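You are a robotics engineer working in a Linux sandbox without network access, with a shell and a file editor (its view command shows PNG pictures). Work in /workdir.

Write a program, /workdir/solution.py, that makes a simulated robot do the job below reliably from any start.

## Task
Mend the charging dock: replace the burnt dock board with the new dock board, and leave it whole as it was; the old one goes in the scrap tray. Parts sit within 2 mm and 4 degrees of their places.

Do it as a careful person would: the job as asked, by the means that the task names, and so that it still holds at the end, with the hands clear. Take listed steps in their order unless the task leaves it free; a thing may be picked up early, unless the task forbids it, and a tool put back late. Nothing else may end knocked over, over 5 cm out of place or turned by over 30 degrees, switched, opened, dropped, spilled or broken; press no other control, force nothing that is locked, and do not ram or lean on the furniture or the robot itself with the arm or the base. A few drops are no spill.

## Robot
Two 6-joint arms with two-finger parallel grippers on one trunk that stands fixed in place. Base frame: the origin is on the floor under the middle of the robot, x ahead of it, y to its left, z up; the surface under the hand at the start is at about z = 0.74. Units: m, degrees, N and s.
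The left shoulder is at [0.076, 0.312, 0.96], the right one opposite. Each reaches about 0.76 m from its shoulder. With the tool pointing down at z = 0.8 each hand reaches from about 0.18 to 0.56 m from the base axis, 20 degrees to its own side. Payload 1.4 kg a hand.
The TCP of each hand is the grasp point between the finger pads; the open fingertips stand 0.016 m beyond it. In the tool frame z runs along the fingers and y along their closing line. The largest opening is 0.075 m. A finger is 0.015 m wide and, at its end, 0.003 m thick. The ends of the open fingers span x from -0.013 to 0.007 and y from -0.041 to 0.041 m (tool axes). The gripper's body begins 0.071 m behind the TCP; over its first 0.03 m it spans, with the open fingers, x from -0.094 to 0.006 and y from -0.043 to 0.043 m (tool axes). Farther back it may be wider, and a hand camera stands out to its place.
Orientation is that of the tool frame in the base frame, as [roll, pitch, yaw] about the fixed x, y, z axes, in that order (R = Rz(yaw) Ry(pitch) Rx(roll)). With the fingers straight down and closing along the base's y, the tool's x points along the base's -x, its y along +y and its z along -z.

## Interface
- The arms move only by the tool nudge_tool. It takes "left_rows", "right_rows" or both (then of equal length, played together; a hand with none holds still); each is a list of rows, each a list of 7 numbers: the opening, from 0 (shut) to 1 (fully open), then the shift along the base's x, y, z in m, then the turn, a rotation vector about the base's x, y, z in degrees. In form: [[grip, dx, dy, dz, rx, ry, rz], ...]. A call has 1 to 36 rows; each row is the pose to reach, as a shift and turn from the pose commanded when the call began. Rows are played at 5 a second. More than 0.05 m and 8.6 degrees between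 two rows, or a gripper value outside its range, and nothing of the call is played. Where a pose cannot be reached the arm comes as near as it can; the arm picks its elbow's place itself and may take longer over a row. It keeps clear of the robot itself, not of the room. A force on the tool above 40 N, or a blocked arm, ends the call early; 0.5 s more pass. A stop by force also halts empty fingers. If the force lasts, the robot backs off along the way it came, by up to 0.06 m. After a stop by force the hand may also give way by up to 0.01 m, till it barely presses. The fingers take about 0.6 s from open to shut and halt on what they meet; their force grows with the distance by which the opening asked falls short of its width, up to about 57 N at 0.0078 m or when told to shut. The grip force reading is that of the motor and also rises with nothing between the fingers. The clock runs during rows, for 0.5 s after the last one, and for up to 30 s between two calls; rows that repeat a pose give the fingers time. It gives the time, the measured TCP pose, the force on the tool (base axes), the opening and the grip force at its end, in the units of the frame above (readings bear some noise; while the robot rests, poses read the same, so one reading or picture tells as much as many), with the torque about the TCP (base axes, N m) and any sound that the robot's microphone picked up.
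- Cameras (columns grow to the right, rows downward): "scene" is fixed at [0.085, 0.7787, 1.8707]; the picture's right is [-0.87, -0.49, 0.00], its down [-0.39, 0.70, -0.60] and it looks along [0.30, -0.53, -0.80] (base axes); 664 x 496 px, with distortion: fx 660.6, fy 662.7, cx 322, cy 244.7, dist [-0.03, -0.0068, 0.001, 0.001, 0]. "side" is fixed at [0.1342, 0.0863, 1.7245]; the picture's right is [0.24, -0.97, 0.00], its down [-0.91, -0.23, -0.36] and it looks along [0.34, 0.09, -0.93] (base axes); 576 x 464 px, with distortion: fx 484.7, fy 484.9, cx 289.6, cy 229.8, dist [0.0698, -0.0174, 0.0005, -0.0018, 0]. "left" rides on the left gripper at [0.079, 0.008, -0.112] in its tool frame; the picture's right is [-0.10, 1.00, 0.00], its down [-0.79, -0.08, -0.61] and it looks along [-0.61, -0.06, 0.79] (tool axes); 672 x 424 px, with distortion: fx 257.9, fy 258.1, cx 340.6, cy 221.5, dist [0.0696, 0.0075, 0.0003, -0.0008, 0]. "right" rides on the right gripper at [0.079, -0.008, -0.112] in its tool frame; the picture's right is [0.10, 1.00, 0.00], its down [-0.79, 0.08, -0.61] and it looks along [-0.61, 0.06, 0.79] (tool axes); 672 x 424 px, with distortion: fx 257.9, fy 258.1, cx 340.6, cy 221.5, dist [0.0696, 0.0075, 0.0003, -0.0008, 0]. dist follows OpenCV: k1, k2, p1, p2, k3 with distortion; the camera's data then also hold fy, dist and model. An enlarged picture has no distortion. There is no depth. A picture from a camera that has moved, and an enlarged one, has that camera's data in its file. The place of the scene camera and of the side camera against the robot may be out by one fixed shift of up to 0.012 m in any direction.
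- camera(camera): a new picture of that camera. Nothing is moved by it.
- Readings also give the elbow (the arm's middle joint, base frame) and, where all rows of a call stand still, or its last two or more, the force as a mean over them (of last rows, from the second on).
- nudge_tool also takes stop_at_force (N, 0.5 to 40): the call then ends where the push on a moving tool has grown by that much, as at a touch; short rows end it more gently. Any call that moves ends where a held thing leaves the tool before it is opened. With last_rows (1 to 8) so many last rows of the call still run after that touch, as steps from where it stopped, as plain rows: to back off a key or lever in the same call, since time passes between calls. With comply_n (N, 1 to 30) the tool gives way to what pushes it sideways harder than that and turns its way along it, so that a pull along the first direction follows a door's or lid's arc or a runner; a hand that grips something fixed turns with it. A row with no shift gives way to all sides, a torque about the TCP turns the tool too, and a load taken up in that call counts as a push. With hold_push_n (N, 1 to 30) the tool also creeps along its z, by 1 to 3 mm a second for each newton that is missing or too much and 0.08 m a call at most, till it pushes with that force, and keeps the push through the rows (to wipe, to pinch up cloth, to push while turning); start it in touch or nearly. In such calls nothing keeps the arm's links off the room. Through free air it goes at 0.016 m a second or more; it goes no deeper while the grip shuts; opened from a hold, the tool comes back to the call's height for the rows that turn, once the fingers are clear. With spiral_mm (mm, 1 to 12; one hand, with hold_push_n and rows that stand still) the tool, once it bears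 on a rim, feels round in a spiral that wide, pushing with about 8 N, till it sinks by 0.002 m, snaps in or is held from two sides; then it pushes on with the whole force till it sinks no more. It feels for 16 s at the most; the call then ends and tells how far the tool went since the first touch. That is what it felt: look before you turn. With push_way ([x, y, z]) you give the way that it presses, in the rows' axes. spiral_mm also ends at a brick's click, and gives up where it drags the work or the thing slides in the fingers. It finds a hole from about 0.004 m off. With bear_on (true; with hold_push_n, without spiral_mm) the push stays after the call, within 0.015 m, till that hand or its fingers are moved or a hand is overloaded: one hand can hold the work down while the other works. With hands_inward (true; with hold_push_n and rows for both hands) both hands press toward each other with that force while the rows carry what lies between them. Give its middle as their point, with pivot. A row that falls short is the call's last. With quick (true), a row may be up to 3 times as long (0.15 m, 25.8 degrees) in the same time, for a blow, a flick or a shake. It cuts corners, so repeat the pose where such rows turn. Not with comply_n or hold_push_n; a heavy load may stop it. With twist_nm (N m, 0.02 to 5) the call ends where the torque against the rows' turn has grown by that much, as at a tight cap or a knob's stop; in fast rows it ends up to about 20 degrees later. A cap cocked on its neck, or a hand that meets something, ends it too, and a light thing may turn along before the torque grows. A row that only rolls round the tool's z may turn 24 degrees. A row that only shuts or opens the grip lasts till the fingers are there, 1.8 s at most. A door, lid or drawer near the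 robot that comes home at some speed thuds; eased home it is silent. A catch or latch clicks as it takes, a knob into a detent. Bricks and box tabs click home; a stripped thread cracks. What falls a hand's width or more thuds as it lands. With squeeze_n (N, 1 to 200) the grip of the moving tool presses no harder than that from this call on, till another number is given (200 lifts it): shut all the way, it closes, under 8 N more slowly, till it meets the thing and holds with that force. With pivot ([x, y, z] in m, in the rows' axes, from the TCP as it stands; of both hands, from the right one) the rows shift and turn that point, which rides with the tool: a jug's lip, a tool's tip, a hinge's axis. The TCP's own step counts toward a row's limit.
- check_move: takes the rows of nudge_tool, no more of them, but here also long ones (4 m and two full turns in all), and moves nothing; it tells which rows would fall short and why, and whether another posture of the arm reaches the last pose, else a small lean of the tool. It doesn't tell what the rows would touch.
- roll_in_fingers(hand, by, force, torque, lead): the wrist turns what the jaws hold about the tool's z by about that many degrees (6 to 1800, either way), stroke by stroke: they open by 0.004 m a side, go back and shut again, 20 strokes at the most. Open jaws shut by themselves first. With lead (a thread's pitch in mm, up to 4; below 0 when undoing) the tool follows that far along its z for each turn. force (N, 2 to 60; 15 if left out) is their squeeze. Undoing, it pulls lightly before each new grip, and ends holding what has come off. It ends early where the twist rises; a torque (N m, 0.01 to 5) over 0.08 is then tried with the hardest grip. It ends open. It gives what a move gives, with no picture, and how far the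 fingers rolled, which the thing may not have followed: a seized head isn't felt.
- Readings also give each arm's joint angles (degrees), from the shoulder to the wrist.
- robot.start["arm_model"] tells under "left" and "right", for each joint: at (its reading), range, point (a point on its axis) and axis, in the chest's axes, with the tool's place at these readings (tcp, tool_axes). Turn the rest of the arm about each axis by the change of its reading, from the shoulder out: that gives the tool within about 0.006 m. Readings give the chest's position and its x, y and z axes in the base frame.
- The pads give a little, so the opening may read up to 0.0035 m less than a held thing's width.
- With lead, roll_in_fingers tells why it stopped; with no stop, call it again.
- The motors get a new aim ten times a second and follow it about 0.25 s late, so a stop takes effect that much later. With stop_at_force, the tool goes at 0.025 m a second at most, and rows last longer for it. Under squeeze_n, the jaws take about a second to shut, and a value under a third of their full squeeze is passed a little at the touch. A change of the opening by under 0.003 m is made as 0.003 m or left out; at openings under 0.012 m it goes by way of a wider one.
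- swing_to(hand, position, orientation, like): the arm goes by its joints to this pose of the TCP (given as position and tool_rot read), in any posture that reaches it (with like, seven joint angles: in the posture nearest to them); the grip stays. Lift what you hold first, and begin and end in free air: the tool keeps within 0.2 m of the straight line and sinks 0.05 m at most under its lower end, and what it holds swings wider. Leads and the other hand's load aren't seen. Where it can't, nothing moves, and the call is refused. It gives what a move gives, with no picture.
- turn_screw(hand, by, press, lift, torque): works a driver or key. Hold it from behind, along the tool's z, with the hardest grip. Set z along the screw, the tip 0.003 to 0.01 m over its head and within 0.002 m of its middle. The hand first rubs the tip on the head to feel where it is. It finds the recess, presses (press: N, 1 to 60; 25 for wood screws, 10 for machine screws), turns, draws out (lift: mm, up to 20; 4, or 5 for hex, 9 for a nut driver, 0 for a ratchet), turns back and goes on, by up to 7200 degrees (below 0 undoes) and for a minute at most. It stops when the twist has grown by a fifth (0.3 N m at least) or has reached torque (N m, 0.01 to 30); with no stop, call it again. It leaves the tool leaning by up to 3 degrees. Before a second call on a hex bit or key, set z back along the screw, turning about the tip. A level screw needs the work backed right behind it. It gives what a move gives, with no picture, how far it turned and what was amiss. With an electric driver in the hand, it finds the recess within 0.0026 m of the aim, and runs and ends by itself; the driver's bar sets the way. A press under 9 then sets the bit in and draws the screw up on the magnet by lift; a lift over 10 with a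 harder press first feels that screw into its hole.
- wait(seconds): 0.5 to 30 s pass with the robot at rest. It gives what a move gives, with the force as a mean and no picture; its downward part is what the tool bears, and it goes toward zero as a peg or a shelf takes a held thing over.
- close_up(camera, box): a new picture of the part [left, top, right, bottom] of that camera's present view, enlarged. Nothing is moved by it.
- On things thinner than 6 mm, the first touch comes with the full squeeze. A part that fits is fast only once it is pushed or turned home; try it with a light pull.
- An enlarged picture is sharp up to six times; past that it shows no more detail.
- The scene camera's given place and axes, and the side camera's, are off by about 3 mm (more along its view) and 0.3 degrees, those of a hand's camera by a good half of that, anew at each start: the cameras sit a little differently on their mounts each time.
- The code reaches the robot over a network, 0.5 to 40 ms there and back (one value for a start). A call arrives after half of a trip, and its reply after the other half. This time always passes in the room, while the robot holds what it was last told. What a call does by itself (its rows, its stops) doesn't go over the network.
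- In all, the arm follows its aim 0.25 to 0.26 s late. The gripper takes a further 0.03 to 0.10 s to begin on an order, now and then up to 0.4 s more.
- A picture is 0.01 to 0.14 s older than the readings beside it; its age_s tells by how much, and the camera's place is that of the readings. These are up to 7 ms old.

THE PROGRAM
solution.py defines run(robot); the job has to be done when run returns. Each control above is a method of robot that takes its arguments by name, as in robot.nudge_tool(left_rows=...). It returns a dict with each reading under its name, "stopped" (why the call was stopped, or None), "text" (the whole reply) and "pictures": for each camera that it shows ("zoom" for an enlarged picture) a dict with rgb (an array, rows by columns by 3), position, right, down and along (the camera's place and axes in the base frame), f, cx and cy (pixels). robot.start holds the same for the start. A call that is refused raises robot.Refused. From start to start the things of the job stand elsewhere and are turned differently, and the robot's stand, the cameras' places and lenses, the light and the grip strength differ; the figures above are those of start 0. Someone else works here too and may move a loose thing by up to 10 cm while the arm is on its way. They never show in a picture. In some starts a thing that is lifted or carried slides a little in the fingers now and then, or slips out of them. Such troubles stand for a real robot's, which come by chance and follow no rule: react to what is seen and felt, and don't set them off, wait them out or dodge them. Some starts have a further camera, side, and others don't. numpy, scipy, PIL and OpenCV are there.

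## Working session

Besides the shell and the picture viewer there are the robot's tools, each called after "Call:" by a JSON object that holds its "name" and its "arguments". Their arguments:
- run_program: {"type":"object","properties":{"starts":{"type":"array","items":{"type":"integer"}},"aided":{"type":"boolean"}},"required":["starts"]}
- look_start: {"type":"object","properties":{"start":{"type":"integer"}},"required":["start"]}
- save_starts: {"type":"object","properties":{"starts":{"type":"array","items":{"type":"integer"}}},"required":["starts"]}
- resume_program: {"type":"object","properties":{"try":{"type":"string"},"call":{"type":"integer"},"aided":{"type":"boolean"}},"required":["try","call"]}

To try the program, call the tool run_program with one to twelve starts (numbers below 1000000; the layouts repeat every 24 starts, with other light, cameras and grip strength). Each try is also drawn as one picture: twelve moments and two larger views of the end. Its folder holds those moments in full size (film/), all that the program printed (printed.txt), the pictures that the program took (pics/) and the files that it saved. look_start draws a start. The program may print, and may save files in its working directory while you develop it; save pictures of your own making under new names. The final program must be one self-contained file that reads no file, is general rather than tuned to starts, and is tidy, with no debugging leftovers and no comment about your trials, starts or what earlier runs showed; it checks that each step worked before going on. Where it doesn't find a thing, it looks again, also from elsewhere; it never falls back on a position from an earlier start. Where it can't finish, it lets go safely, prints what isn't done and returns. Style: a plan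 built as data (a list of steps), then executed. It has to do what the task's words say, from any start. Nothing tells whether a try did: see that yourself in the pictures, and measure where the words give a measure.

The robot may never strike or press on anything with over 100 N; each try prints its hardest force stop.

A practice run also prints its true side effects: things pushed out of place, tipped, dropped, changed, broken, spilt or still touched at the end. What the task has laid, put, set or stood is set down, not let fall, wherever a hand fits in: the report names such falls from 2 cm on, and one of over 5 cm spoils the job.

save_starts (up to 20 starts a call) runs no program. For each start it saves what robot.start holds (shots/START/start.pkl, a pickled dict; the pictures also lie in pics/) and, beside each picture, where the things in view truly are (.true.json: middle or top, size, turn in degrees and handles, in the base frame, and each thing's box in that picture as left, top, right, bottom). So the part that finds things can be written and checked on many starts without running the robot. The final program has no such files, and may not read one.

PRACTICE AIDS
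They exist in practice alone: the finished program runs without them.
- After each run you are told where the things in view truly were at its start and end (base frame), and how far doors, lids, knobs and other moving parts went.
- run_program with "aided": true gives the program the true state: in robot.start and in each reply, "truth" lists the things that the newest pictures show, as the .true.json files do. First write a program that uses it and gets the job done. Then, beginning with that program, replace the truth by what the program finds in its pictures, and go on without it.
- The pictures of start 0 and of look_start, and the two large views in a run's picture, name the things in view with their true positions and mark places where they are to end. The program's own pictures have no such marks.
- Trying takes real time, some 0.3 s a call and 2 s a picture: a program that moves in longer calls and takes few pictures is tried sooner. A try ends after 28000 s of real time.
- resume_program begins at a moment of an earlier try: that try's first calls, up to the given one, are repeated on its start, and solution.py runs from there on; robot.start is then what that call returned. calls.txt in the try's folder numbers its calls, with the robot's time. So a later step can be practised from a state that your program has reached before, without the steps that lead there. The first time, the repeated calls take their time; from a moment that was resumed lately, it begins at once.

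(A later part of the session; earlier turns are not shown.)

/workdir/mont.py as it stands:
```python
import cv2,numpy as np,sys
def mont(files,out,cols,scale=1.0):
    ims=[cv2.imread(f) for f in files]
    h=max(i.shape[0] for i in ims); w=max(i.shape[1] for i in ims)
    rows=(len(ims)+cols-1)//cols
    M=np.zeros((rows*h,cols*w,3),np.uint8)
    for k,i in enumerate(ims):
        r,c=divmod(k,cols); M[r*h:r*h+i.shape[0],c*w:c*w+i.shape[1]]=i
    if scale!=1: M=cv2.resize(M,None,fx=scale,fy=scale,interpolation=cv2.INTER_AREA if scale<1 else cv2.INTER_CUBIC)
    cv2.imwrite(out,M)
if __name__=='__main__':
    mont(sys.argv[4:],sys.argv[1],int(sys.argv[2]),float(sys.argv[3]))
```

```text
5 (0.57,0.13,-114) inf -> (0.48,0.14,-50) 2.3 pull 1.0 l0 n25 1s |base l24(0.48,0.14,-50) |cover l0(0.34,0.29,-60) |weigh l0(0.36,-0.05,-30) |burnt l0(0.42,0.03,-30) r0 |new b l0 |weigh l0 |cover l0 |base l24(0.57,0.13,-114)
6 leaf 0.91 (0.78,0.04,-81) None None
6 (0.52,0.11,-119) inf -> (0.44,-0.06,-120) 2.7 pull 1.0 r0 n67 3s |base l16(0.44,-0.04,-120) |cover r0(0.26,-0.05,-120) |weigh l0(0.52,0.13,-120) |burnt r0 |new b l32(0.42,0.25,-90) l0 |weigh l0 |cover r0 |base l16(0.52,0.11,-119)
7 leaf 0.85 (0.86,0.16,-90) None None
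7 (0.54,0.18,-55) 6.0 -> (0.48,0.12,-50) 3.4 pull 1.1 l0 n79 3s |base l8(0.48,0.12,-50) |cover l0(0.38,0.29,-60) |weigh l0(0.36,-0.05,-30) |burnt l0(0.46,0.01,-30) r16 |new b l45(0.52,0.35,60) l0 |weigh l0 |cover l0 |base l8(0.54,0.18,-55)
8 leaf 0.9 (0.82,0.11,-79) None None
8 (0.52,0.03,-97) inf -> (0.44,-0.06,-120) 2.5 pull 1.0 r0 n79 3s |base l24(0.44,-0.06,-120) |cover r0(0.28,-0.05,-120) |weigh r0(0.36,-0.23,-120) |burnt r0 |new b l16(0.50,0.11,90) l0 |weigh r0 |cover r0 |base l24(0.52,0.03,-97)
9 leaf 0.9 (0.73,0.16,-88) [0.725, 0.169, 0.873] -88.0
9 (0.57,0.19,-80) inf -> (0.48,0.14,-50) 2.1 pull 1.0 l0 n25 1s |base l16(0.48,0.14,-50) |cover l0(0.34,-0.03,-60) |weigh l0(0.32,0.31,-60) |burnt l0(0.44,0.01,30) r0 |new b l0 |weigh l0 |cover l0 |base l16(0.57,0.19,-80)
10 leaf 0.91 (0.80,-0.01,-81) None None
10 (0.44,0.13,-93) 8.3 -> (0.48,0.12,-50) 1.8 pull 1.1 l0 n25 1s |base l0(0.48,0.12,-50) |cover l0(0.34,0.29,-60) |weigh l0(0.36,-0.05,-30) |burnt l0(0.44,0.01,-30) r0 |new b l-12 |weigh l0 |cover l0 |base l0(0.44,0.13,-93)
11 leaf 0.84 (0.79,-0.08,-87) None None
11 (0.43,0.14,-69) 3.1 -> (0.46,0.08,-50) 2.2 pull 1.0 l0 n25 1s |cover l0(0.32,0.31,-60) |weigh l0(0.26,-0.09,-60) |burnt l0(0.44,-0.03,-30) r0 |new b l16(0.44,-0.03,60) l0 |weigh l0 |cover l0 |base l0(0.43,0.14,-69)
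12 leaf 0.87 (0.73,-0.08,-85) [0.726, -0.083, 0.873] -91.0
12 (0.44,-0.00,-72) 5.1 -> (0.46,0.10,-50) 2.2 pull 1.0 l0 n26 2s |base l8(0.46,0.10,-50) |cover l0(0.36,0.27,-60) |weigh l0(0.30,-0.09,-30) |burnt l0(0.44,-0.05,-30) r0 |new b l24(0.54,0.19,180) l0 |weigh l0 |cover l0 |base l8(0.44,-0.00,-72)
13 leaf 0.87 (0.76,0.24,-105) None None
13 (0.44,0.19,-84) inf -> (0.36,0.00,-50) 3.7 pull 1.2 l0 n117 5s |base l0(0.36,0.00,-50) |cover l0(0.26,-0.11,-60) |weigh l0(0.48,0.21,0) |burnt r0 |new b l0 |weigh l0 |cover l0 |base l0(0.44,0.19,-84)
14 leaf 0.86 (0.78,0.10,-98) None None
14 (0.49,-0.05,-91) 12.0 -> (0.46,0.08,-50) 2.9 pull 1.0 l0 n89 4s |base r16(0.44,-0.08,-120) |cover r0(0.26,-0.11,-120) |weigh r0(0.34,-0.25,-120) |burnt r0 |new b l-12 |weigh r0 |cover r0 |base r16(0.49,-0.05,-91)
15 leaf 0.9 (0.77,-0.04,-92) None None
15 (0.47,0.06,-88) inf -> (0.46,0.08,-50) 2.1 pull 1.0 l0 n25 2s |base l8(0.46,0.08,-50) |cover l0(0.32,0.23,-60) |weigh l0(0.30,-0.09,-30) |burnt r16 |new b l0 |weigh l0 |cover l0 |base l8(0.47,0.06,-88)
16 leaf 0.79 (0.76,0.01,-81) None None
16 (0.44,0.04,-103) 6.9 -> (0.44,-0.08,-100) 3.1 pull 1.7 r0 n91 4s |base l8(0.44,0.02,-50) |cover l0(0.34,0.19,-60) |weigh r0(0.36,-0.15,-30) |burnt r0 |new b l24 |weigh r0 |cover l0 |base l8(0.44,0.04,-103)
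17 leaf 0.8 (0.73,0.01,-99) [0.73, 0.015, 0.873] -102.0
17 (0.42,0.06,-100) inf -> (0.48,0.12,-50) 2.2 pull 1.1 l0 n43 2s |base l0(0.48,0.12,-50) |cover l0(0.34,-0.09,-60) |weigh l0(0.56,0.27,-90) |burnt l0(0.44,-0.01,-30) r0 |new b l0 |weigh l0 |cover l0 |base l0(0.42,0.06,-100)
18 leaf 0.9 (0.83,0.10,-78) None None
18 (0.48,0.03,-64) 6.8 -> (0.44,-0.06,-110) 2.6 pull 1.1 r0 n98 4s |base l16(0.38,-0.06,-50) |cover r0(0.26,-0.15,-60) |weigh r0(0.42,-0.25,-90) |burnt r0 |new b l32(0.52,0.09,150) l0 |weigh r0 |cover r0 |base l16(0.48,0.03,-64)
19 leaf 0.93 (0.74,0.03,-89) None None
19 (0.46,0.04,-80) 9.1 -> (0.44,0.02,-50) 3.1 pull 1.2 l0 n79 3s |base l8(0.44,0.02,-50) |cover l0(0.28,0.17,-60) |weigh r0(0.36,-0.15,-30) |burnt r0 |new b l0 |weigh r0 |cover l0 |base l8(0.46,0.04,-80)
20 leaf 0.91 (0.76,0.04,-102) None None
20 (0.44,0.24,-114) inf -> (0.36,0.00,-50) 4.3 pull 1.2 l0 n150 5s |base l0(0.36,0.00,-50) |cover l0(0.26,-0.11,-60) |weigh l0(0.48,0.21,-30) |burnt r0 |new b l0 |weigh l0 |cover l0 |base l0(0.44,0.24,-114)
21 leaf 0.93 (0.84,-0.06,-96) None None
21 (0.49,-0.09,-74) inf -> (0.36,0.12,-90) 6.0 pull 4.0 l-12 n150 5s |base r8(0.46,-0.10,-90) |cover r0(0.32,-0.23,-90) |weigh r0(0.32,0.11,-30) |burnt r0 |new b l8(0.44,0.05,60) r0 |weigh r0 |cover r0 |base r8(0.49,-0.09,-74)
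22 leaf 0.78 (0.82,0.10,-93) None None
22 (0.48,0.09,-132) inf -> (0.44,-0.10,-110) 3.4 pull 1.0 r0 n62 3s |base l24(0.44,-0.06,-120) |cover r0(0.26,-0.09,-120) |weigh r0(0.36,-0.23,-120) |burnt r0 |new b r32(0.50,0.11,-120) l0 |weigh r0 |cover r0 |base l24(0.48,0.09,-132)
23 leaf 0.95 (0.75,0.15,-90) None None
23 (0.49,0.14,-102) 12.6 -> (0.44,-0.06,-110) 3.0 pull 1.1 r0 n98 4s |base l8(0.48,0.12,-50) |cover l0(0.36,0.29,-60) |weigh l0(0.36,-0.05,-30) |burnt l0(0.46,0.01,-30) r16 |new b l0 |weigh l0 |cover l0 |base l8(0.49,0.14,-102)
```

Call:
{"name": "run_program", "arguments": {"starts": [11], "aided": true}}

```text
start 11: the program ran to its end; ended at 233 s after 186 calls; force stops 0; side effects: dock burnt is still touched; picture: runs/016_start11/film.png
truly, at the start (base frame, m): dock base middle [0.431, 0.141, 0.75], turned -69.0 degrees; new dock board middle [0.564, 0.145, 0.754], turned 123.0 degrees; dock cover middle [0.431, 0.141, 0.781], turned -69.0 degrees; burnt dock board middle [0.431, 0.141, 0.759], turned -69.0 degrees; dock scrap top [0.525, -0.22, 0.744], turned -93.0 degrees; rubber stamp middle [0.325, 0.05, 0.779], turned -86.0 degrees; board rest middle [0.505, 0.27, 0.747], turned -86.0 degrees; scrap tray middle [0.525, -0.22, 0.754], turned -93.0 degrees
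truly, at the end (base frame, m): dock base middle [0.437, 0.145, 0.75], turned -69.0 degrees; new dock board middle [0.564, 0.145, 0.754], turned 123.0 degrees; steel weight middle [0.335, 0.368, 0.744], turned -59.0 degrees; dock cover middle [0.256, 0.226, 0.771], turned -60.0 degrees; burnt dock board middle [0.438, -0.031, 0.754], turned 62.0 degrees; dock scrap top [0.525, -0.22, 0.744], turned -93.0 degrees; rubber stamp middle [0.325, 0.05, 0.779], turned -86.0 degrees; scrap tray middle [0.525, -0.22, 0.754], turned -93.0 degrees; board rest middle [0.505, 0.27, 0.747], turned -86.0 degrees; leaflet middle [0.785, -0.076, 0.873], turned -89.0 degrees
e#52 c166 left burnt board ok q0.68 s0.95 c0.74 inn [-0.3  0.6  0.4  0.3  0.8 -0.1] sd [2.1 2.7 2.  1.2 1.  1.6] (439,-30,0.0 y59.7 t0.0) err [6.  2.5 0.3] -0.3 tt0 
  leg burnt board right tilt 0 w16 goal 19 (532,-216,3.9 y-168.3 t0.1) t217
  travel c170 left (252,331,231.1 y155.2 t177.3) err [2.  0.9 1.1]
  fingers c171 right (0.032,) -> 31.9 0.0N
  travel c172 right (416,-37,65.0 y150.7 t175.0) err [-27.7  -5.1 -20. ]
  see#55 c173 right burnt board ok q0.63 s0.93 c0.74 inn [ 5.7 -1.  -6.4  0.5  1.5  0.9] sd [11.9  9.7  6.   1.8  2.1  2.4] (447,-22,-0.0 y61.5 t0.1) err [13.9  9.6  0.3] 1.5 tt0 
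  settle c175 right (423,-38,25.9 y151.8 t err [-27.9 -13.2 -39.1] 3.0 F[-1.4, -0.4, 1.1] sag[ 1.5  2.5 -2.5  2.5  2.5  2.5]
  see#56 c176 right burnt board ok q0.76 s0.73 c0.61 inn [ 1.2 -2.4  1.1 -0.2  0.5  0.8] sd [2.1 1.9 1.4 0.5 0.6 0.5] (449,-21,-0.0 y62.1 t0.1) err [14.1 10.2  0.3] 0.1 tt0 
  settle c178 right (420,-34,20.5 y152.6 t err [-33.6 -11.3 -24.5] 3.3 F[-3.8, -0.7, 5.8] sag[ 1.5  2.5 -2.5  2.5  2.5  2.5]
  see#57 c179 right burnt board ok q0.76 s0.61 c0.55 inn [ 1.  -0.4 -0.1 -0.1  0.3  0.6] sd [1.5 1.4 1.  0.4 0.5 0.4] (450,-20,-0.0 y62.4 t0.0) err [13.8 10.7  0.3] 0.4 tt0 
  settle c181 right (418,-33,19.9 y153.0 t err [-35.9 -10.3  -7.1] 4.1 F[-6.1, -2.4, 11.8] sag[ 1.5  2.5 -2.5  2.5  2.5  2.5]
  see#58 c182 right burnt board ok q0.75 s0.59 c0.53 inn [ 1.   1.3  0.1 -0.   0.2  0.5] sd [1.4 1.3 1.  0.4 0.4 0.3] (450,-20,-0.0 y62.5 t0.0) err [14.2 11.   0.3] 0.5 tt0 
  settle c185 right (419,-33,19.4 y153.1 t err [-35.9 -10.5  -7.6] 3.4 F[-5.1, -3.6, 13.3] sag[ 1.5  2.5 -2.5  2.5  2.5  2.5]
  fingers c186 right (0.0, 35) -> 0.0 0.1N
Traceback (most recent call last):
  File "solution.py", line 1750, in run
    try: _run(_Rec(robot))
         ~~~~^^^^^^^^^^^^^
  File "solution.py", line 1691, in run
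    step.action(job, step.thing)
    ~~~~~~~~~~~^^^^^^^^^^^^^^^^^
  File "solution.py", line 1632, in scrap
    self.carry(name, lambda: (flat(0, 0, np.arange(24) * math.pi / 12, 4 * MM), np.zeros(24)), 'tray')
    ~~~~~~~~~~^^^^^^^^^^^^^^^^^^^^^^^^^^^^^^^^^^^^^^^^^^^^^^^^^^^^^^^^^^^^^^^^^^^^^^^^^^^^^^^^^^^^^^^^
  File "solution.py", line 1541, in carry
    self.grasp(name, self.leg(name, goals, parent)[0])
    ~~~~~~~~~~^^^^^^^^^^^^^^^^^^^^^^^^^^^^^^^^^^^^^^^^
  File "solution.py", line 1445, in grasp
    raise Mishap(f'the fingers have not got the {name}')
<run_path>.Mishap: the fingers have not got the burnt board
calls 186 pics 58 time 248 cpu 30
```

```bash
cd /workdir && cut -c1-215 runs/016_start11/printed.txt | head -128
```

```text
STEP look over the table
  see#3 c3 side leaflet ok q0.37 s1.00 c0.84 inn [ 4.6  2.5 -1.   0.3 -0.3 -3.4] sd [15.  14.4  8.3  0.4  0.4 10. ] (788,-77,0.1 y-88.9 t0.0)  
  find leaflet True in ['side', 'scene']
  see#4 c4 scene tray ok q0.84 s1.00 c0.92 inn [-2.4 -2.2 -8.2  0.2  0.  -0.7] sd [13.2 13.2  7.2  0.4  0.4 10. ] (522,-217,-0.0 y-93.0 t0.1) err [-3.   3.1 -0. ] 0.0 tt0 
  find tray True in ['side', 'scene']
  see#5 c5 side rest ok q0.71 s1.00 c0.94 inn [ 1.3 -1.9 -8.2 -0.   0.1 -0.8] sd [12.5 12.7  5.9  0.4  0.4 10. ] (508,277,-0.1 y94.0 t0.1) err [ 3.   6.5 -0.1] 180.0 tt0 
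  find rest True in ['side', 'scene']
  see#6 c6 scene stamp ok q0.52 s1.00 c0.75 inn [-3.  -4.6 -0.6 -0.1  0.  -5.4] sd [12.  12.2  3.1  0.4  0.4 10. ] (320,58,0.0 y94.8 t0.0) err [-5.4  7.8  0. ] -179.2 tt0 
  find stamp True in ['side', 'scene']
  see#7 c7 scene base ok q0.58 s1.00 c0.89 inn [ 7.5  2.   4.6  0.   0.1 -0.5] sd [11.4 11.6  2.8  0.4  0.4 10. ] (426,147,0.1 y-69.0 t0.1) err [-4.8  5.6  0.2] 0.0 tt0 
  find base True in ['side', 'scene']
  see#8 c8 side new board ok q0.65 s1.00 c0.82 inn [-1.7  0.9 -1.4 -0.   0.  -1.1] sd [11.7 11.6  4.7  7.   7.  10. ] (568,152,-1.1 y123.4 t0.0) err [ 3.6  6.6 -0.8] 0.4 tt0 
  find new board True in ['side', 'scene']
  travel c9 left (250,329,230.5 y154.9 t179.7) err [-0.1 -0.6  0.5]
  fingers c10 left (0.03,) -> 30.2 0.1N
  mount left [  80.2    8.2 -114.9] sd [0.6 0.7 0.5 0.2 0.2 0.2]
  fingers c12 left (0.065,) -> 65.3 0.1N
  mount left [  80.2    8.3 -114.9] sd [0.6 0.6 0.3 0.2 0.2 0.2]
  travel c14 right (250,-329,231.1 y-155.1 t179.8) err [-0.2  0.8  1.1]
  fingers c15 right (0.03,) -> 30.2 0.0N
  mount right [  81.1   -7.5 -113.8] sd [0.6 0.7 0.5 0.2 0.2 0.2]
  fingers c17 right (0.065,) -> 65.3 0.1N
  mount right [  81.2   -7.6 -113.7] sd [0.6 0.6 0.3 0.2 0.2 0.2]
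STEP bring the dock within reach of both hands
STEP pull the cover off
  fingers c27 left (0.075,) -> 75.1 0.2N
  travel c28 left (437,152,119.9 y-159.1 t168.0) err [-0.5  0.7 -0.9]
  see#21 c29 left base ok q0.72 s1.00 c0.94 inn [ 5.7 -5.3  4.7 -3.4 -0.2 -0.7] sd [20.3 21.9 10.2  3.6  3.5  3.4] (438,145,0.1 y-69.3 t0.1) err [6.5 4.  0.2] -0.3 tt0 
  see#21 c29 left cover ok q0.80 s1.00 c0.93 inn [ 0.   0.1 -0.  -0.1  0.2 -0. ] sd [0.7 0.7 0.4 0.4 0.4 1. ] (438,145,10.3 y-69.3 t0.2) err [7.  3.9 0.1] -0.3 tt0 [ 0.   0.1 -0.  -0.   0.1 -0. ]
  settle c30 left (450,150,101.5 y-159.2 t err [0.5 0.7 0.7] 0.2 F[-3.6, 1.8, -0.6] sag[-0.   0.2 -0.  -0.  -0.1  0.1]
  see#22 c31 left base ok q0.76 s0.98 c0.93 inn [-1.8  1.3 -0.  -0.1  0.2  0.1] sd [2.3 2.6 1.3 0.5 0.5 0.5] (438,145,0.1 y-69.3 t0.1) err [7.5 3.7 0.2] -0.3 tt0 
  see#22 c31 left cover ok q0.77 s0.97 c0.92 inn [-0.   0.1 -0.  -0.2 -0.   0. ] sd [0.3 0.3 0.3 0.2 0.3 0.4] (439,145,10.3 y-69.3 t0.2) err [7.8 3.6 0.1] -0.3 tt0 [ 0.   0.1 -0.  -0.   0.1 -0. ]
  settle c32 left (451,149,80.5 y-159.4 t err [ 0.3 -0.4 -0.4] 0.1 F[-0.4, 0.2, 0.4] sag[-0.   0.   0.2 -0.1 -0.1  0.1]
  see#23 c33 left base ok q0.72 s0.94 c0.90 inn [ 0.2  0.4 -0.2 -0.  -0.   0.1] sd [1.5 1.6 0.9 0.3 0.3 0.3] (439,145,0.1 y-69.3 t0.1) err [7.7 3.6 0.2] -0.3 tt0 
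  see#23 c33 left cover ok q0.73 s0.92 c0.89 inn [ 0.   0.  -0.  -0.1 -0.   0. ] sd [0.3 0.3 0.3 0.2 0.2 0.3] (439,145,10.3 y-69.3 t0.2) err [7.9 3.6 0.1] -0.3 tt0 [ 0.   0.1 -0.  -0.   0.1 -0. ]
  settle c34 left (451,149,62.5 y-159.4 t err [ 0.4  0.1 -0.4] 0.1 F[-1.4, -0.7, 0.7] sag[-0.  -0.2  0.5 -0.3 -0.1  0.1]
  see#24 c35 left cover ok q0.75 s0.91 c0.87 inn [ 0.1 -0.2  0.1 -0.1  0.  -0. ] sd [1.3 1.4 0.8 0.3 0.3 0.3] (439,145,10.3 y-69.3 t0.2) err [8.  3.6 0.1] -0.3 tt0 [ 0.   0.1 -0.  -0.   0.1 -0. ]
  fingers c36 left (0.0, 200) -> 55.1 52.8N
  fingers c37 right (0.0,) -> 0.0 37.0N
  travel c38 right (375,121,84.2 y-73.8 t138.2) err [ 2.9 -2.7  0.6]
  see#25 c39 right base ok q0.79 s0.87 c0.74 inn [25.2 -0.2 -2.  -2.8 -4.1 -0.2] sd [20.5 15.8 17.3  3.5  4.   3. ] (440,146,0.1 y-69.6 t0.1) err [8.9 4.  0.2] -0.6 tt0 
  settle c41 right (373,126,69.1 y-73.1 t err [0.1 0.9 0.5] 0.1 F[0.5, 1.3, 0.7] sag[ 0.1 -0.3  1.1 -0.7 -0.1 -0.3]
  see#26 c42 right base ok q0.69 s0.63 c0.66 inn [ 0.3  1.2  0.8 -0.1 -0.1 -0.1] sd [1.9 1.5 1.6 0.4 0.5 0.4] (440,146,0.1 y-69.5 t0.1) err [9.2 4.5 0.2] -0.5 tt0 
  settle c44 right (402,137,62.8 y-73.2 t err [ 0.2  0.4 -0.7] 0.2 F[0.2, -2.0, 0.5] sag[ 0.  -0.3  1.  -0.8 -0.1 -0.3]
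  see#27 c45 right base ok q0.79 s0.64 c0.64 inn [-1.3 -0.2 -0.6 -0.2  0.   0. ] sd [2.7 2.2 2.3 0.5 0.6 0.4] (440,147,0.1 y-69.5 t0.1) err [9.5 5.2 0.2] -0.5 tt0 
  settle c46 right (416,141,62.9 y-73.2 t err [ 0.3 -0.9 -0.6] 0.3 F[-0.9, -1.2, 0.3] sag[ 0.1 -0.4  1.  -0.8 -0.2 -0.2]
  see#28 c47 right base ok q0.78 s0.63 c0.65 inn [-0.8 -0.2 -0.1 -0.2  0.1 -0.1] sd [2.  1.6 1.7 0.4 0.5 0.4] (441,148,0.1 y-69.5 t0.1) err [9.7 5.7 0.2] -0.5 tt0 
  settle c48 right (426,143,53.1 y-73.4 t err [-0.4 -0.6 -1. ] 0.4 F[-1.5, -1.0, 0.3] sag[ 0.  -0.6  1.3 -1.2 -0.4 -0.3]
  see#29 c49 right base ok q0.71 s0.59 c0.63 inn [-1.   0.3  0.1  0.1  0.3  0.1] sd [1.6 1.3 1.4 0.4 0.4 0.3] (441,148,0.1 y-69.5 t0.1) err [9.7 5.6 0.2] -0.5 tt0 
  settle c52 right (426,143,52.6 y-73.1 t err [-0.4 -0.1 -1.5] 0.2 F[-2.0, -2.6, 1.1] sag[ 0.  -0.9  1.4 -1.1 -0.2 -0.3]
  bear c54 left -3.0 F[2.5, -1.2, -1.9] [452.4 151.9 802.1] w55.1 right 3.0 F[-0.3, 2.6, 2.9] [426.4 143.2 785.1] w0.0
  bear c55 left -4.5 F[2.0, 0.2, -4.7] [452.8 152.  802.4] w55.1 right 4.5 F[0.2, 1.5, 3.8] [425.5 143.2 784.5] w0.0
  bear c56 left -6.0 F[0.2, 0.1, -4.4] [452.9 152.1 802.4] w55.1 right 6.0 F[-0.8, -0.6, 5.8] [423.3 143.3 779.2] w0.0
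  bear c57 left -7.5 F[-0.4, 0.4, -9.2] [452.9 151.6 802.7] w55.1 right 7.5 F[-0.1, -0.7, 6.9] [423.6 143.9 778.3] w0.0
  bear c58 left -9.0 F[0.4, -0.9, -11.1] [453.  151.9 802.9] w55.1 right 9.0 F[-2.4, -3.3, 10.2] [423.5 143.8 777.9] w0.0
  bear c59 left -10.5 F[-1.1, 0.4, -13.0] [452.9 152.1 803.2] w55.1 right 10.5 F[-1.7, -1.4, 11.3] [423.4 143.7 778.1] w0.0
  bear c60 left -12.0 F[-1.3, -0.1, -13.0] [453.  151.6 803.3] w55.1 right 12.0 F[-0.7, -0.8, 12.3] [423.7 143.5 777.8] w0.0
  bear c61 left -13.5 F[0.4, -0.3, -14.6] [453.3 151.8 803.6] w55.1 right 13.5 F[-1.7, -1.6, 13.9] [424.1 143.3 777.4] w0.0
  bear c62 left -15.0 F[3.7, -0.5, -16.4] [453.9 152.5 804. ] w55.1 right 15.0 F[-2.5, -2.2, 14.2] [424.1 143.3 777.1] w0.0
  bear c63 left -16.5 F[-1.3, 0.7, -16.0] [453.1 152.5 803.8] w55.1 right 16.5 F[-1.1, -2.0, 18.1] [424.1 143.2 776.9] w0.0
  bear c64 left -18.0 F[-0.5, 1.4, -19.3] [453.1 151.6 804.1] w55.1 right 18.0 F[-3.7, -1.8, 19.8] [424.1 143.  776.9] w0.0
  bear c65 left -19.5 F[-0.8, 1.1, -20.1] [453.4 152.  804.6] w55.1 right 19.5 F[-3.1, -1.6, 20.5] [423.9 142.6 776.7] w0.0
  bear c66 left -21.0 F[-1.1, 1.3, -22.0] [453.3 151.9 804.9] w55.1 right 21.0 F[-3.5, -2.4, 21.0] [424.1 142.9 776.7] w0.0
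  bear c67 left -22.5 F[-0.9, 0.6, -23.1] [453.7 152.  805.9] w55.1 right 22.5 F[-2.0, -2.2, 23.2] [423.2 141.2 775.2] w0.0
  bear c68 left -24.0 F[0.2, 1.1, -24.8] [453.5 151.9 805.9] w55.1 right 24.0 F[-1.9, -2.8, 24.5] [422.8 141.  774.8] w0.0
  bear c69 left -25.5 F[5.5, -1.7, -25.4] [453.1 152.  806.8] w55.1 right 25.5 F[-4.2, -5.0, 27.7] [422.6 140.2 773.6] w0.0
   !! 70 nudge_tool None ['left hand out of reach, approached as far as the arm can: row 1 (row 1: joint 4 at its end (1 is at the shoulder); short by 0.005 m and 1.0 degrees)']
  bear c70 left -27.0 F[2.8, 0.1, -25.4] [453.1 152.2 806.4] w55.1 right 26 F[-3.9, -2.6, 28.0] [422.4 139.4 771.4] w0.0
   !! 71 nudge_tool None ['left hand out of reach, approached as far as the arm can: row 2 (row 2: joint 4 at its end (1 is at the shoulder); short by 0.007 m and 1.0 degrees)']
  bear c72 left -28.5 F[3.3, 0.1, -25.9] [452.7 152.7 807.3] w55.1 right 26 F[-5.1, -7.6, 35.3] [422.3 139.3 768.8] w0.0
  bear c73 left -30.0 F[3.5, 0.0, -28.3] [452.1 152.9 808. ] w55.1 right 26 F[-5.0, -4.7, 34.4] [422.5 139.3 769. ] w0.0
   !! 74 nudge_tool None ['heard: pop']
  bear c74 left -31.5 F[3.9, 1.9, -25.8] [451.5 153.4 810.1] w55.1 right 26 F[-4.1, -4.2, 34.1] [422.9 140.  769.6] w0.0
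  bear c76 left 0 F[0.7, 0.7, 0.7] [452.8 153.3 806.5] w55.1 right 0 F[1.5, 2.9, 4.6] [426.7 147.6 780.2] w0.0
  settle c78 right (413,130,38.9 y-72.3 t err [-13.7 -13.1 -19.1] 4.7 F[-0.4, -1.7, 0.2] sag[ 0.1 -0.4 -2.1 -1.3  2.3 -1.8]
  settle c80 right (413,141,64.3 y-73.0 t err [-3.4 -1.7 -3.2] 1.3 F[0.3, -1.6, -0.7] sag[-0.1 -0.3 -2.5 -2.5  2.5 -2.5]
  settle c82 right (397,136,62.6 y-72.5 t err [-4.7 -1.  -5. ] 1.5 F[1.8, 3.5, -0.5] sag[-0.1 -0.5 -2.5 -2.5  2.5 -2.5]
  settle c84 right (370,128,69.2 y-72.4 t err [-4.1  1.1 -3.4] 1.5 F[-0.9, -2.8, 1.3] sag[-0.  -0.5 -2.5 -2.5  2.5 -2.5]
  travel c85 right (252,-358,209.4 y-151.6 t176.8) err [  1.9 -27.9 -20.6]
  settle c87 left (451,154,75.3 y-158.7 t err [ 0.3  1.8 -2.4] 0.9 F[-0.8, 0.0, -0.1] sag[-0.   0.9 -2.5  2.5 -1.  -0.2]
  settle c89 left (450,153,86.8 y-158.7 t err [-1.1  0.3 -2.9] 0.3 F[-0.7, 1.4, -0.7] sag[-0.   0.9 -2.5  2.5 -1.  -0.3]
  settle c90 left (451,153,104.0 y-158.9 t err [-0.2  0.1 -1.8] 0.1 F[0.7, -0.4, -1.1] sag[-0.   0.9 -2.5  2.5 -1.  -0.3]
  see#30 c91 left cover ok q0.74 s0.88 c0.84 inn [-0.4  3.8 -1.2  4.9  0.   0. ] sd [1.6 1.7 1.3 1.9 1.9 2. ] (441,149,51.7 y-69.0 t4.9) err [7.9 5.  1.4] -1.0 tt6 [-1.2  0.6 41.4  5.   0.2  0.5]
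STEP set the cover aside
  leg cover left tilt -12 w56 goal 1920 (260,230,0.0 y-60.0 t0.0) t142
  travel c94 left (276,236,77.3 y-149.9 t163.3) err [ 4.3 -1.1  0.7]
  see#33 c95 left cover ok q0.72 s0.88 c0.81 inn [ 0.   0.1  0.   0.2 -0.   0. ] sd [1. 1. 1. 2. 2. 2.] (265,229,25.7 y-59.8 t0.5) err [ 5.5  3.9 -0.5] 0.2 tt1 
  settle c97 left (272,237,57.4 y-150.1 t err [ 0.3 -0.  -0.1] 0.2 F[0.5, -0.2, -1.6] sag[-0.1  0.5 -1.7  2.4 -1.  -0.5]
  lower c98 cover [ 0.5  1.   0.4  0.1 -0.1 -0. ] F[0.7, 0.3, 2.6]
  bear c99 left 0 F[-0.1, -1.0, 0.1] [273.1 237.1 792.1] w55.1
  fingers c100 left (0.075,) -> 75.1 0.1N
  settle c101 left (274,237,90.8 y-150.1 t err [ 1.3 -0.2  0.7] 0.1 F[-0.2, 0.0, -0.1] sag[-0.1  0.4 -1.4  2.2 -1.  -0.5]
  see#34 c102 left cover ok q0.74 s0.97 c0.87 inn [-0.3 -0.3 -0.8 -0.7  0.6  0. ] sd [2.3 2.7 1.8 1.1 1.1 1.6] (266,230,-0.0 y-60.1 t0.0) err [10.4  4.  -0.2] -0.1 tt0 
STEP set the weight aside
  leg weight left tilt 0 w42 goal 2325 (340,370,0.0 y-60.0 t0.0) t154
  travel c105 right (237,-345,209.0 y-153.9 t177.1) err [-13.  -14.9 -21. ]
  fingers c106 left (0.06,) -> 60.0 0.0N
  travel c107 left (438,149,84.5 y110.5 t178.3) err [-3.7  2.2 -3.2]
  see#37 c108 left base ok q0.60 s0.94 c0.86 inn [ 2.9  8.   1.4  2.  -0.6  0.7] sd [7.  6.7 3.  1.1 1.1 2.2] (441,148,0.1 y-69.1 t0.1) err [4.9 2.2 0.2] -1.1 tt0 
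  see#37 c108 left weight ok q0.78 s1.00 c0.85 inn [-0.1 -0.2  0.2 -0.2 -0.   0. ] sd [0.7 0.7 0.3 0.4 0.4 1. ] (441,148,11.5 y-69.1 t0.1) err [5.9 3.1 0.5] -1.1 tt0 [-0.  -0.2  0.  -0.1 -0.   0. ]
  settle c110 left (441,147,66.5 y110.7 t err [ 0.2  0.  -1.2] 0.5 F[-0.2, 0.8, -0.5] sag[ 0.6  0.9 -2.5  2.5  0.9  0.4]
  see#38 c111 left base ok q0.62 s1.00 c0.93 inn [0.3 0.1 0.1 0.1 0.  0. ] sd [2.  2.  1.1 0.5 0.4 0.4] (441,148,0.1 y-69.1 t0.1) err [5.  2.1 0.2] -1.1 tt0 
  see#38 c111 left weight ok q0.76 s1.00 c0.86 inn [-0.  -0.1  0.1 -0.3  0.1 -0. ] sd [0.3 0.3 0.3 0.3 0.3 0.3] (441,148,11.5 y-69.1 t0.2) err [5.9 3.  0.5] -1.1 tt0 [-0.1 -0.2  0.1 -0.2 -0.  -0. ]
  settle c113 left (442,145,47.3 y111.1 t err [ 0.9 -1.9 -0.4] 0.4 F[0.8, -0.2, -0.8] sag[ 0.6  0.9 -2.4  2.5  1.   0.3]
  see#39 c114 left base ok q0.61 s1.00 c0.89 inn [ 0.6  0.5  0.2  0.  -0.1  0.1] sd [1.8 1.8 1.  0.4 0.4 0.4] (441,148,0.1 y-69.0 t0.1) err [5.2 2.  0.2] -1.0 tt0 
  see#39 c114 left weight ok q0.76 s1.00 c0.85 inn [-0.  -0.   0.1 -0.2  0.   0. ] sd [0.3 0.3 0.3 0.3 0.2 0.3] (441,148,11.6 y-69.0 t0.3) err [6.  2.9 0.6] -1.0 tt0 [-0.1 -0.2  0.1 -0.3  0.  -0. ]
  settle c116 left (442,147,28.6 y110.9 t err [ 0.8 -0.4 -1.1] 0.2 F[-0.4, -1.4, -0.1] sag[ 0.6  0.9 -2.4  2.5  1.   0.3]
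  see#40 c117 left weight ok q0.73 s1.00 c0.84 inn [-0.7  1.3 -0.3 -0.1  0.2  0.1] sd [1.4 1.3 0.8 0.4 0.3 0.3] (441,148,11.6 y-69.0 t0.4) err [6.  3.  0.6] -1.0 tt0 [-0.1 -0.2  0.1 -0.4  0.  -0. ]
  fingers c118 left (0.0, 200) -> 41.8 52.8N
  settle c120 left (442,145,37.8 y110.7 t err [ 0.3 -0.8 -0.6] 0.2 F[0.4, -0.8, -2.8] sag[ 0.6  0.7 -2.4  2.5  1.   0.3]
  settle c121 left (442,145,50.1 y110.8 t err [ 0.7 -0.4 -0.3] 0.4 F[0.0, 0.2, -2.1] sag[ 0.6  0.8 -2.5  2.5  1.   0.4]
  settle c122 left (441,146,65.0 y111.1 t err [-0.4  0.  -1.4] 0.2 F[0.0, 0.1, -2.0] sag[ 0.6  0.8 -2.5  2.5  1.   0.3]
  see#41 c123 left weight ok q0.73 s0.82 c0.76 inn [ 0.2 -0.4 -0.4 -0.8 -0.1 -0. ] sd [1.3 1.3 1.1 1.8 1.8 1.9] (440,148,47.8 y-68.8 t1.1) err [ 5.5  2.8 -0.2] -0.8 tt0 [-0.1 -0.8 36.3 -1.  -0.2  0.2]
  leg weight left tilt 0 w42 goal 2316 (340,370,0.0 y-60.0 t0.0) t171
  travel c124 left (345,371,42.7 y119.9 t179.1) err [4.2 3.1 0.4]
  see#42 c125 left weight ok q0.68 s0.83 c0.76 inn [ 0.3 -0.2 -0.5  0.4 -0.4  0.2] sd [1.  1.  1.  2.1 2.  2. ] (344,373,24.9 y-59.8 t0.3) err [ 4.1  2.9 -2.1] -0.8 tt1 
  settle c127 left (342,368,23.1 y119.7 t err [ 0.5 -0.2 -0.7] 0.2 F[0.3, 0.4, -1.6] sag[ 1.  -0.1 -1.3  2.   1.   0.7]
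  lower c129 weight [ 0.1 -1.1 -2.3 -0.5  0.   0.1] F[-1.2, -0.6, 4.5]
  bear c130 left 0 F[0.4, 0.0, -0.6] [340.1 367.4 755.7] w41.8
  fingers c131 left (0.06,) -> 59.7 0.0N
  settle c132 left (342,367,54.4 y119.7 t err [ 2.2 -0.2  0.9] 0.3 F[-0.5, 0.5, -0.9] sag[ 1.  -0.1 -1.1  1.9  1.1  0.7]
  see#43 c133 left weight ok q0.72 s1.00 c0.93 inn [-0.5 -0.5 -0.9 -0.5 -0.4 -0.1] sd [2.1 2.8 1.7 1.1 1.  1.6] (342,372,-0.0 y-60.1 t0.0) err [ 6.7  3.8 -0. ] -1.1 tt0 
STEP put the burnt board in the scrap tray
  leg burnt board left tilt 0 w10 goal None (440,-30,0.0 y60.0 t0.0) t185
  fingers c136 left (0.026000000000000002,) -> 25.8 0.1N
  travel c137 left (433,144,90.9 y111.1 t179.4) err [-5.1 -1.1  1.4]
  see#46 c138 left base ok q0.58 s0.96 c0.80 inn [ 0.9  1.3  2.1  0.1  0.1 -0.1] sd [6.7 6.6 2.8 1.1 1.1 1.6] (442,148,0.1 y-68.9 t0.0) err [5.8 2.6 0.3] -0.9 tt0 
  see#46 c138 left burnt board ok q0.55 s1.00 c0.66 inn [-0.  -0.2  0.1 -0.2 -0.1  0.1] sd [0.7 0.7 0.3 0.4 0.4 1. ] (442,148,4.5 y-68.8 t0.1) err [ 5.7  2.6 -0.2] -0.8 tt0 [-0.  -0.1  0.  -0.1 -0.   0.1]
```

```bash
cd /workdir && R=runs/016_start11; ls $R/film; python3 mont.py v/a.png 2 1 $R/f029_base.jpg $R/f028_base.jpg $R/f030_cover.jpg $R/f046_burntboard.jpg
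```

```text
00_0s.png
01_14s.png
02_24s.png
03_35s.png
04_60s.png
05_81s.png
06_103s.png
07_115s.png
08_140s.png
09_157s.png
10_198s.png
11_233s.png
```

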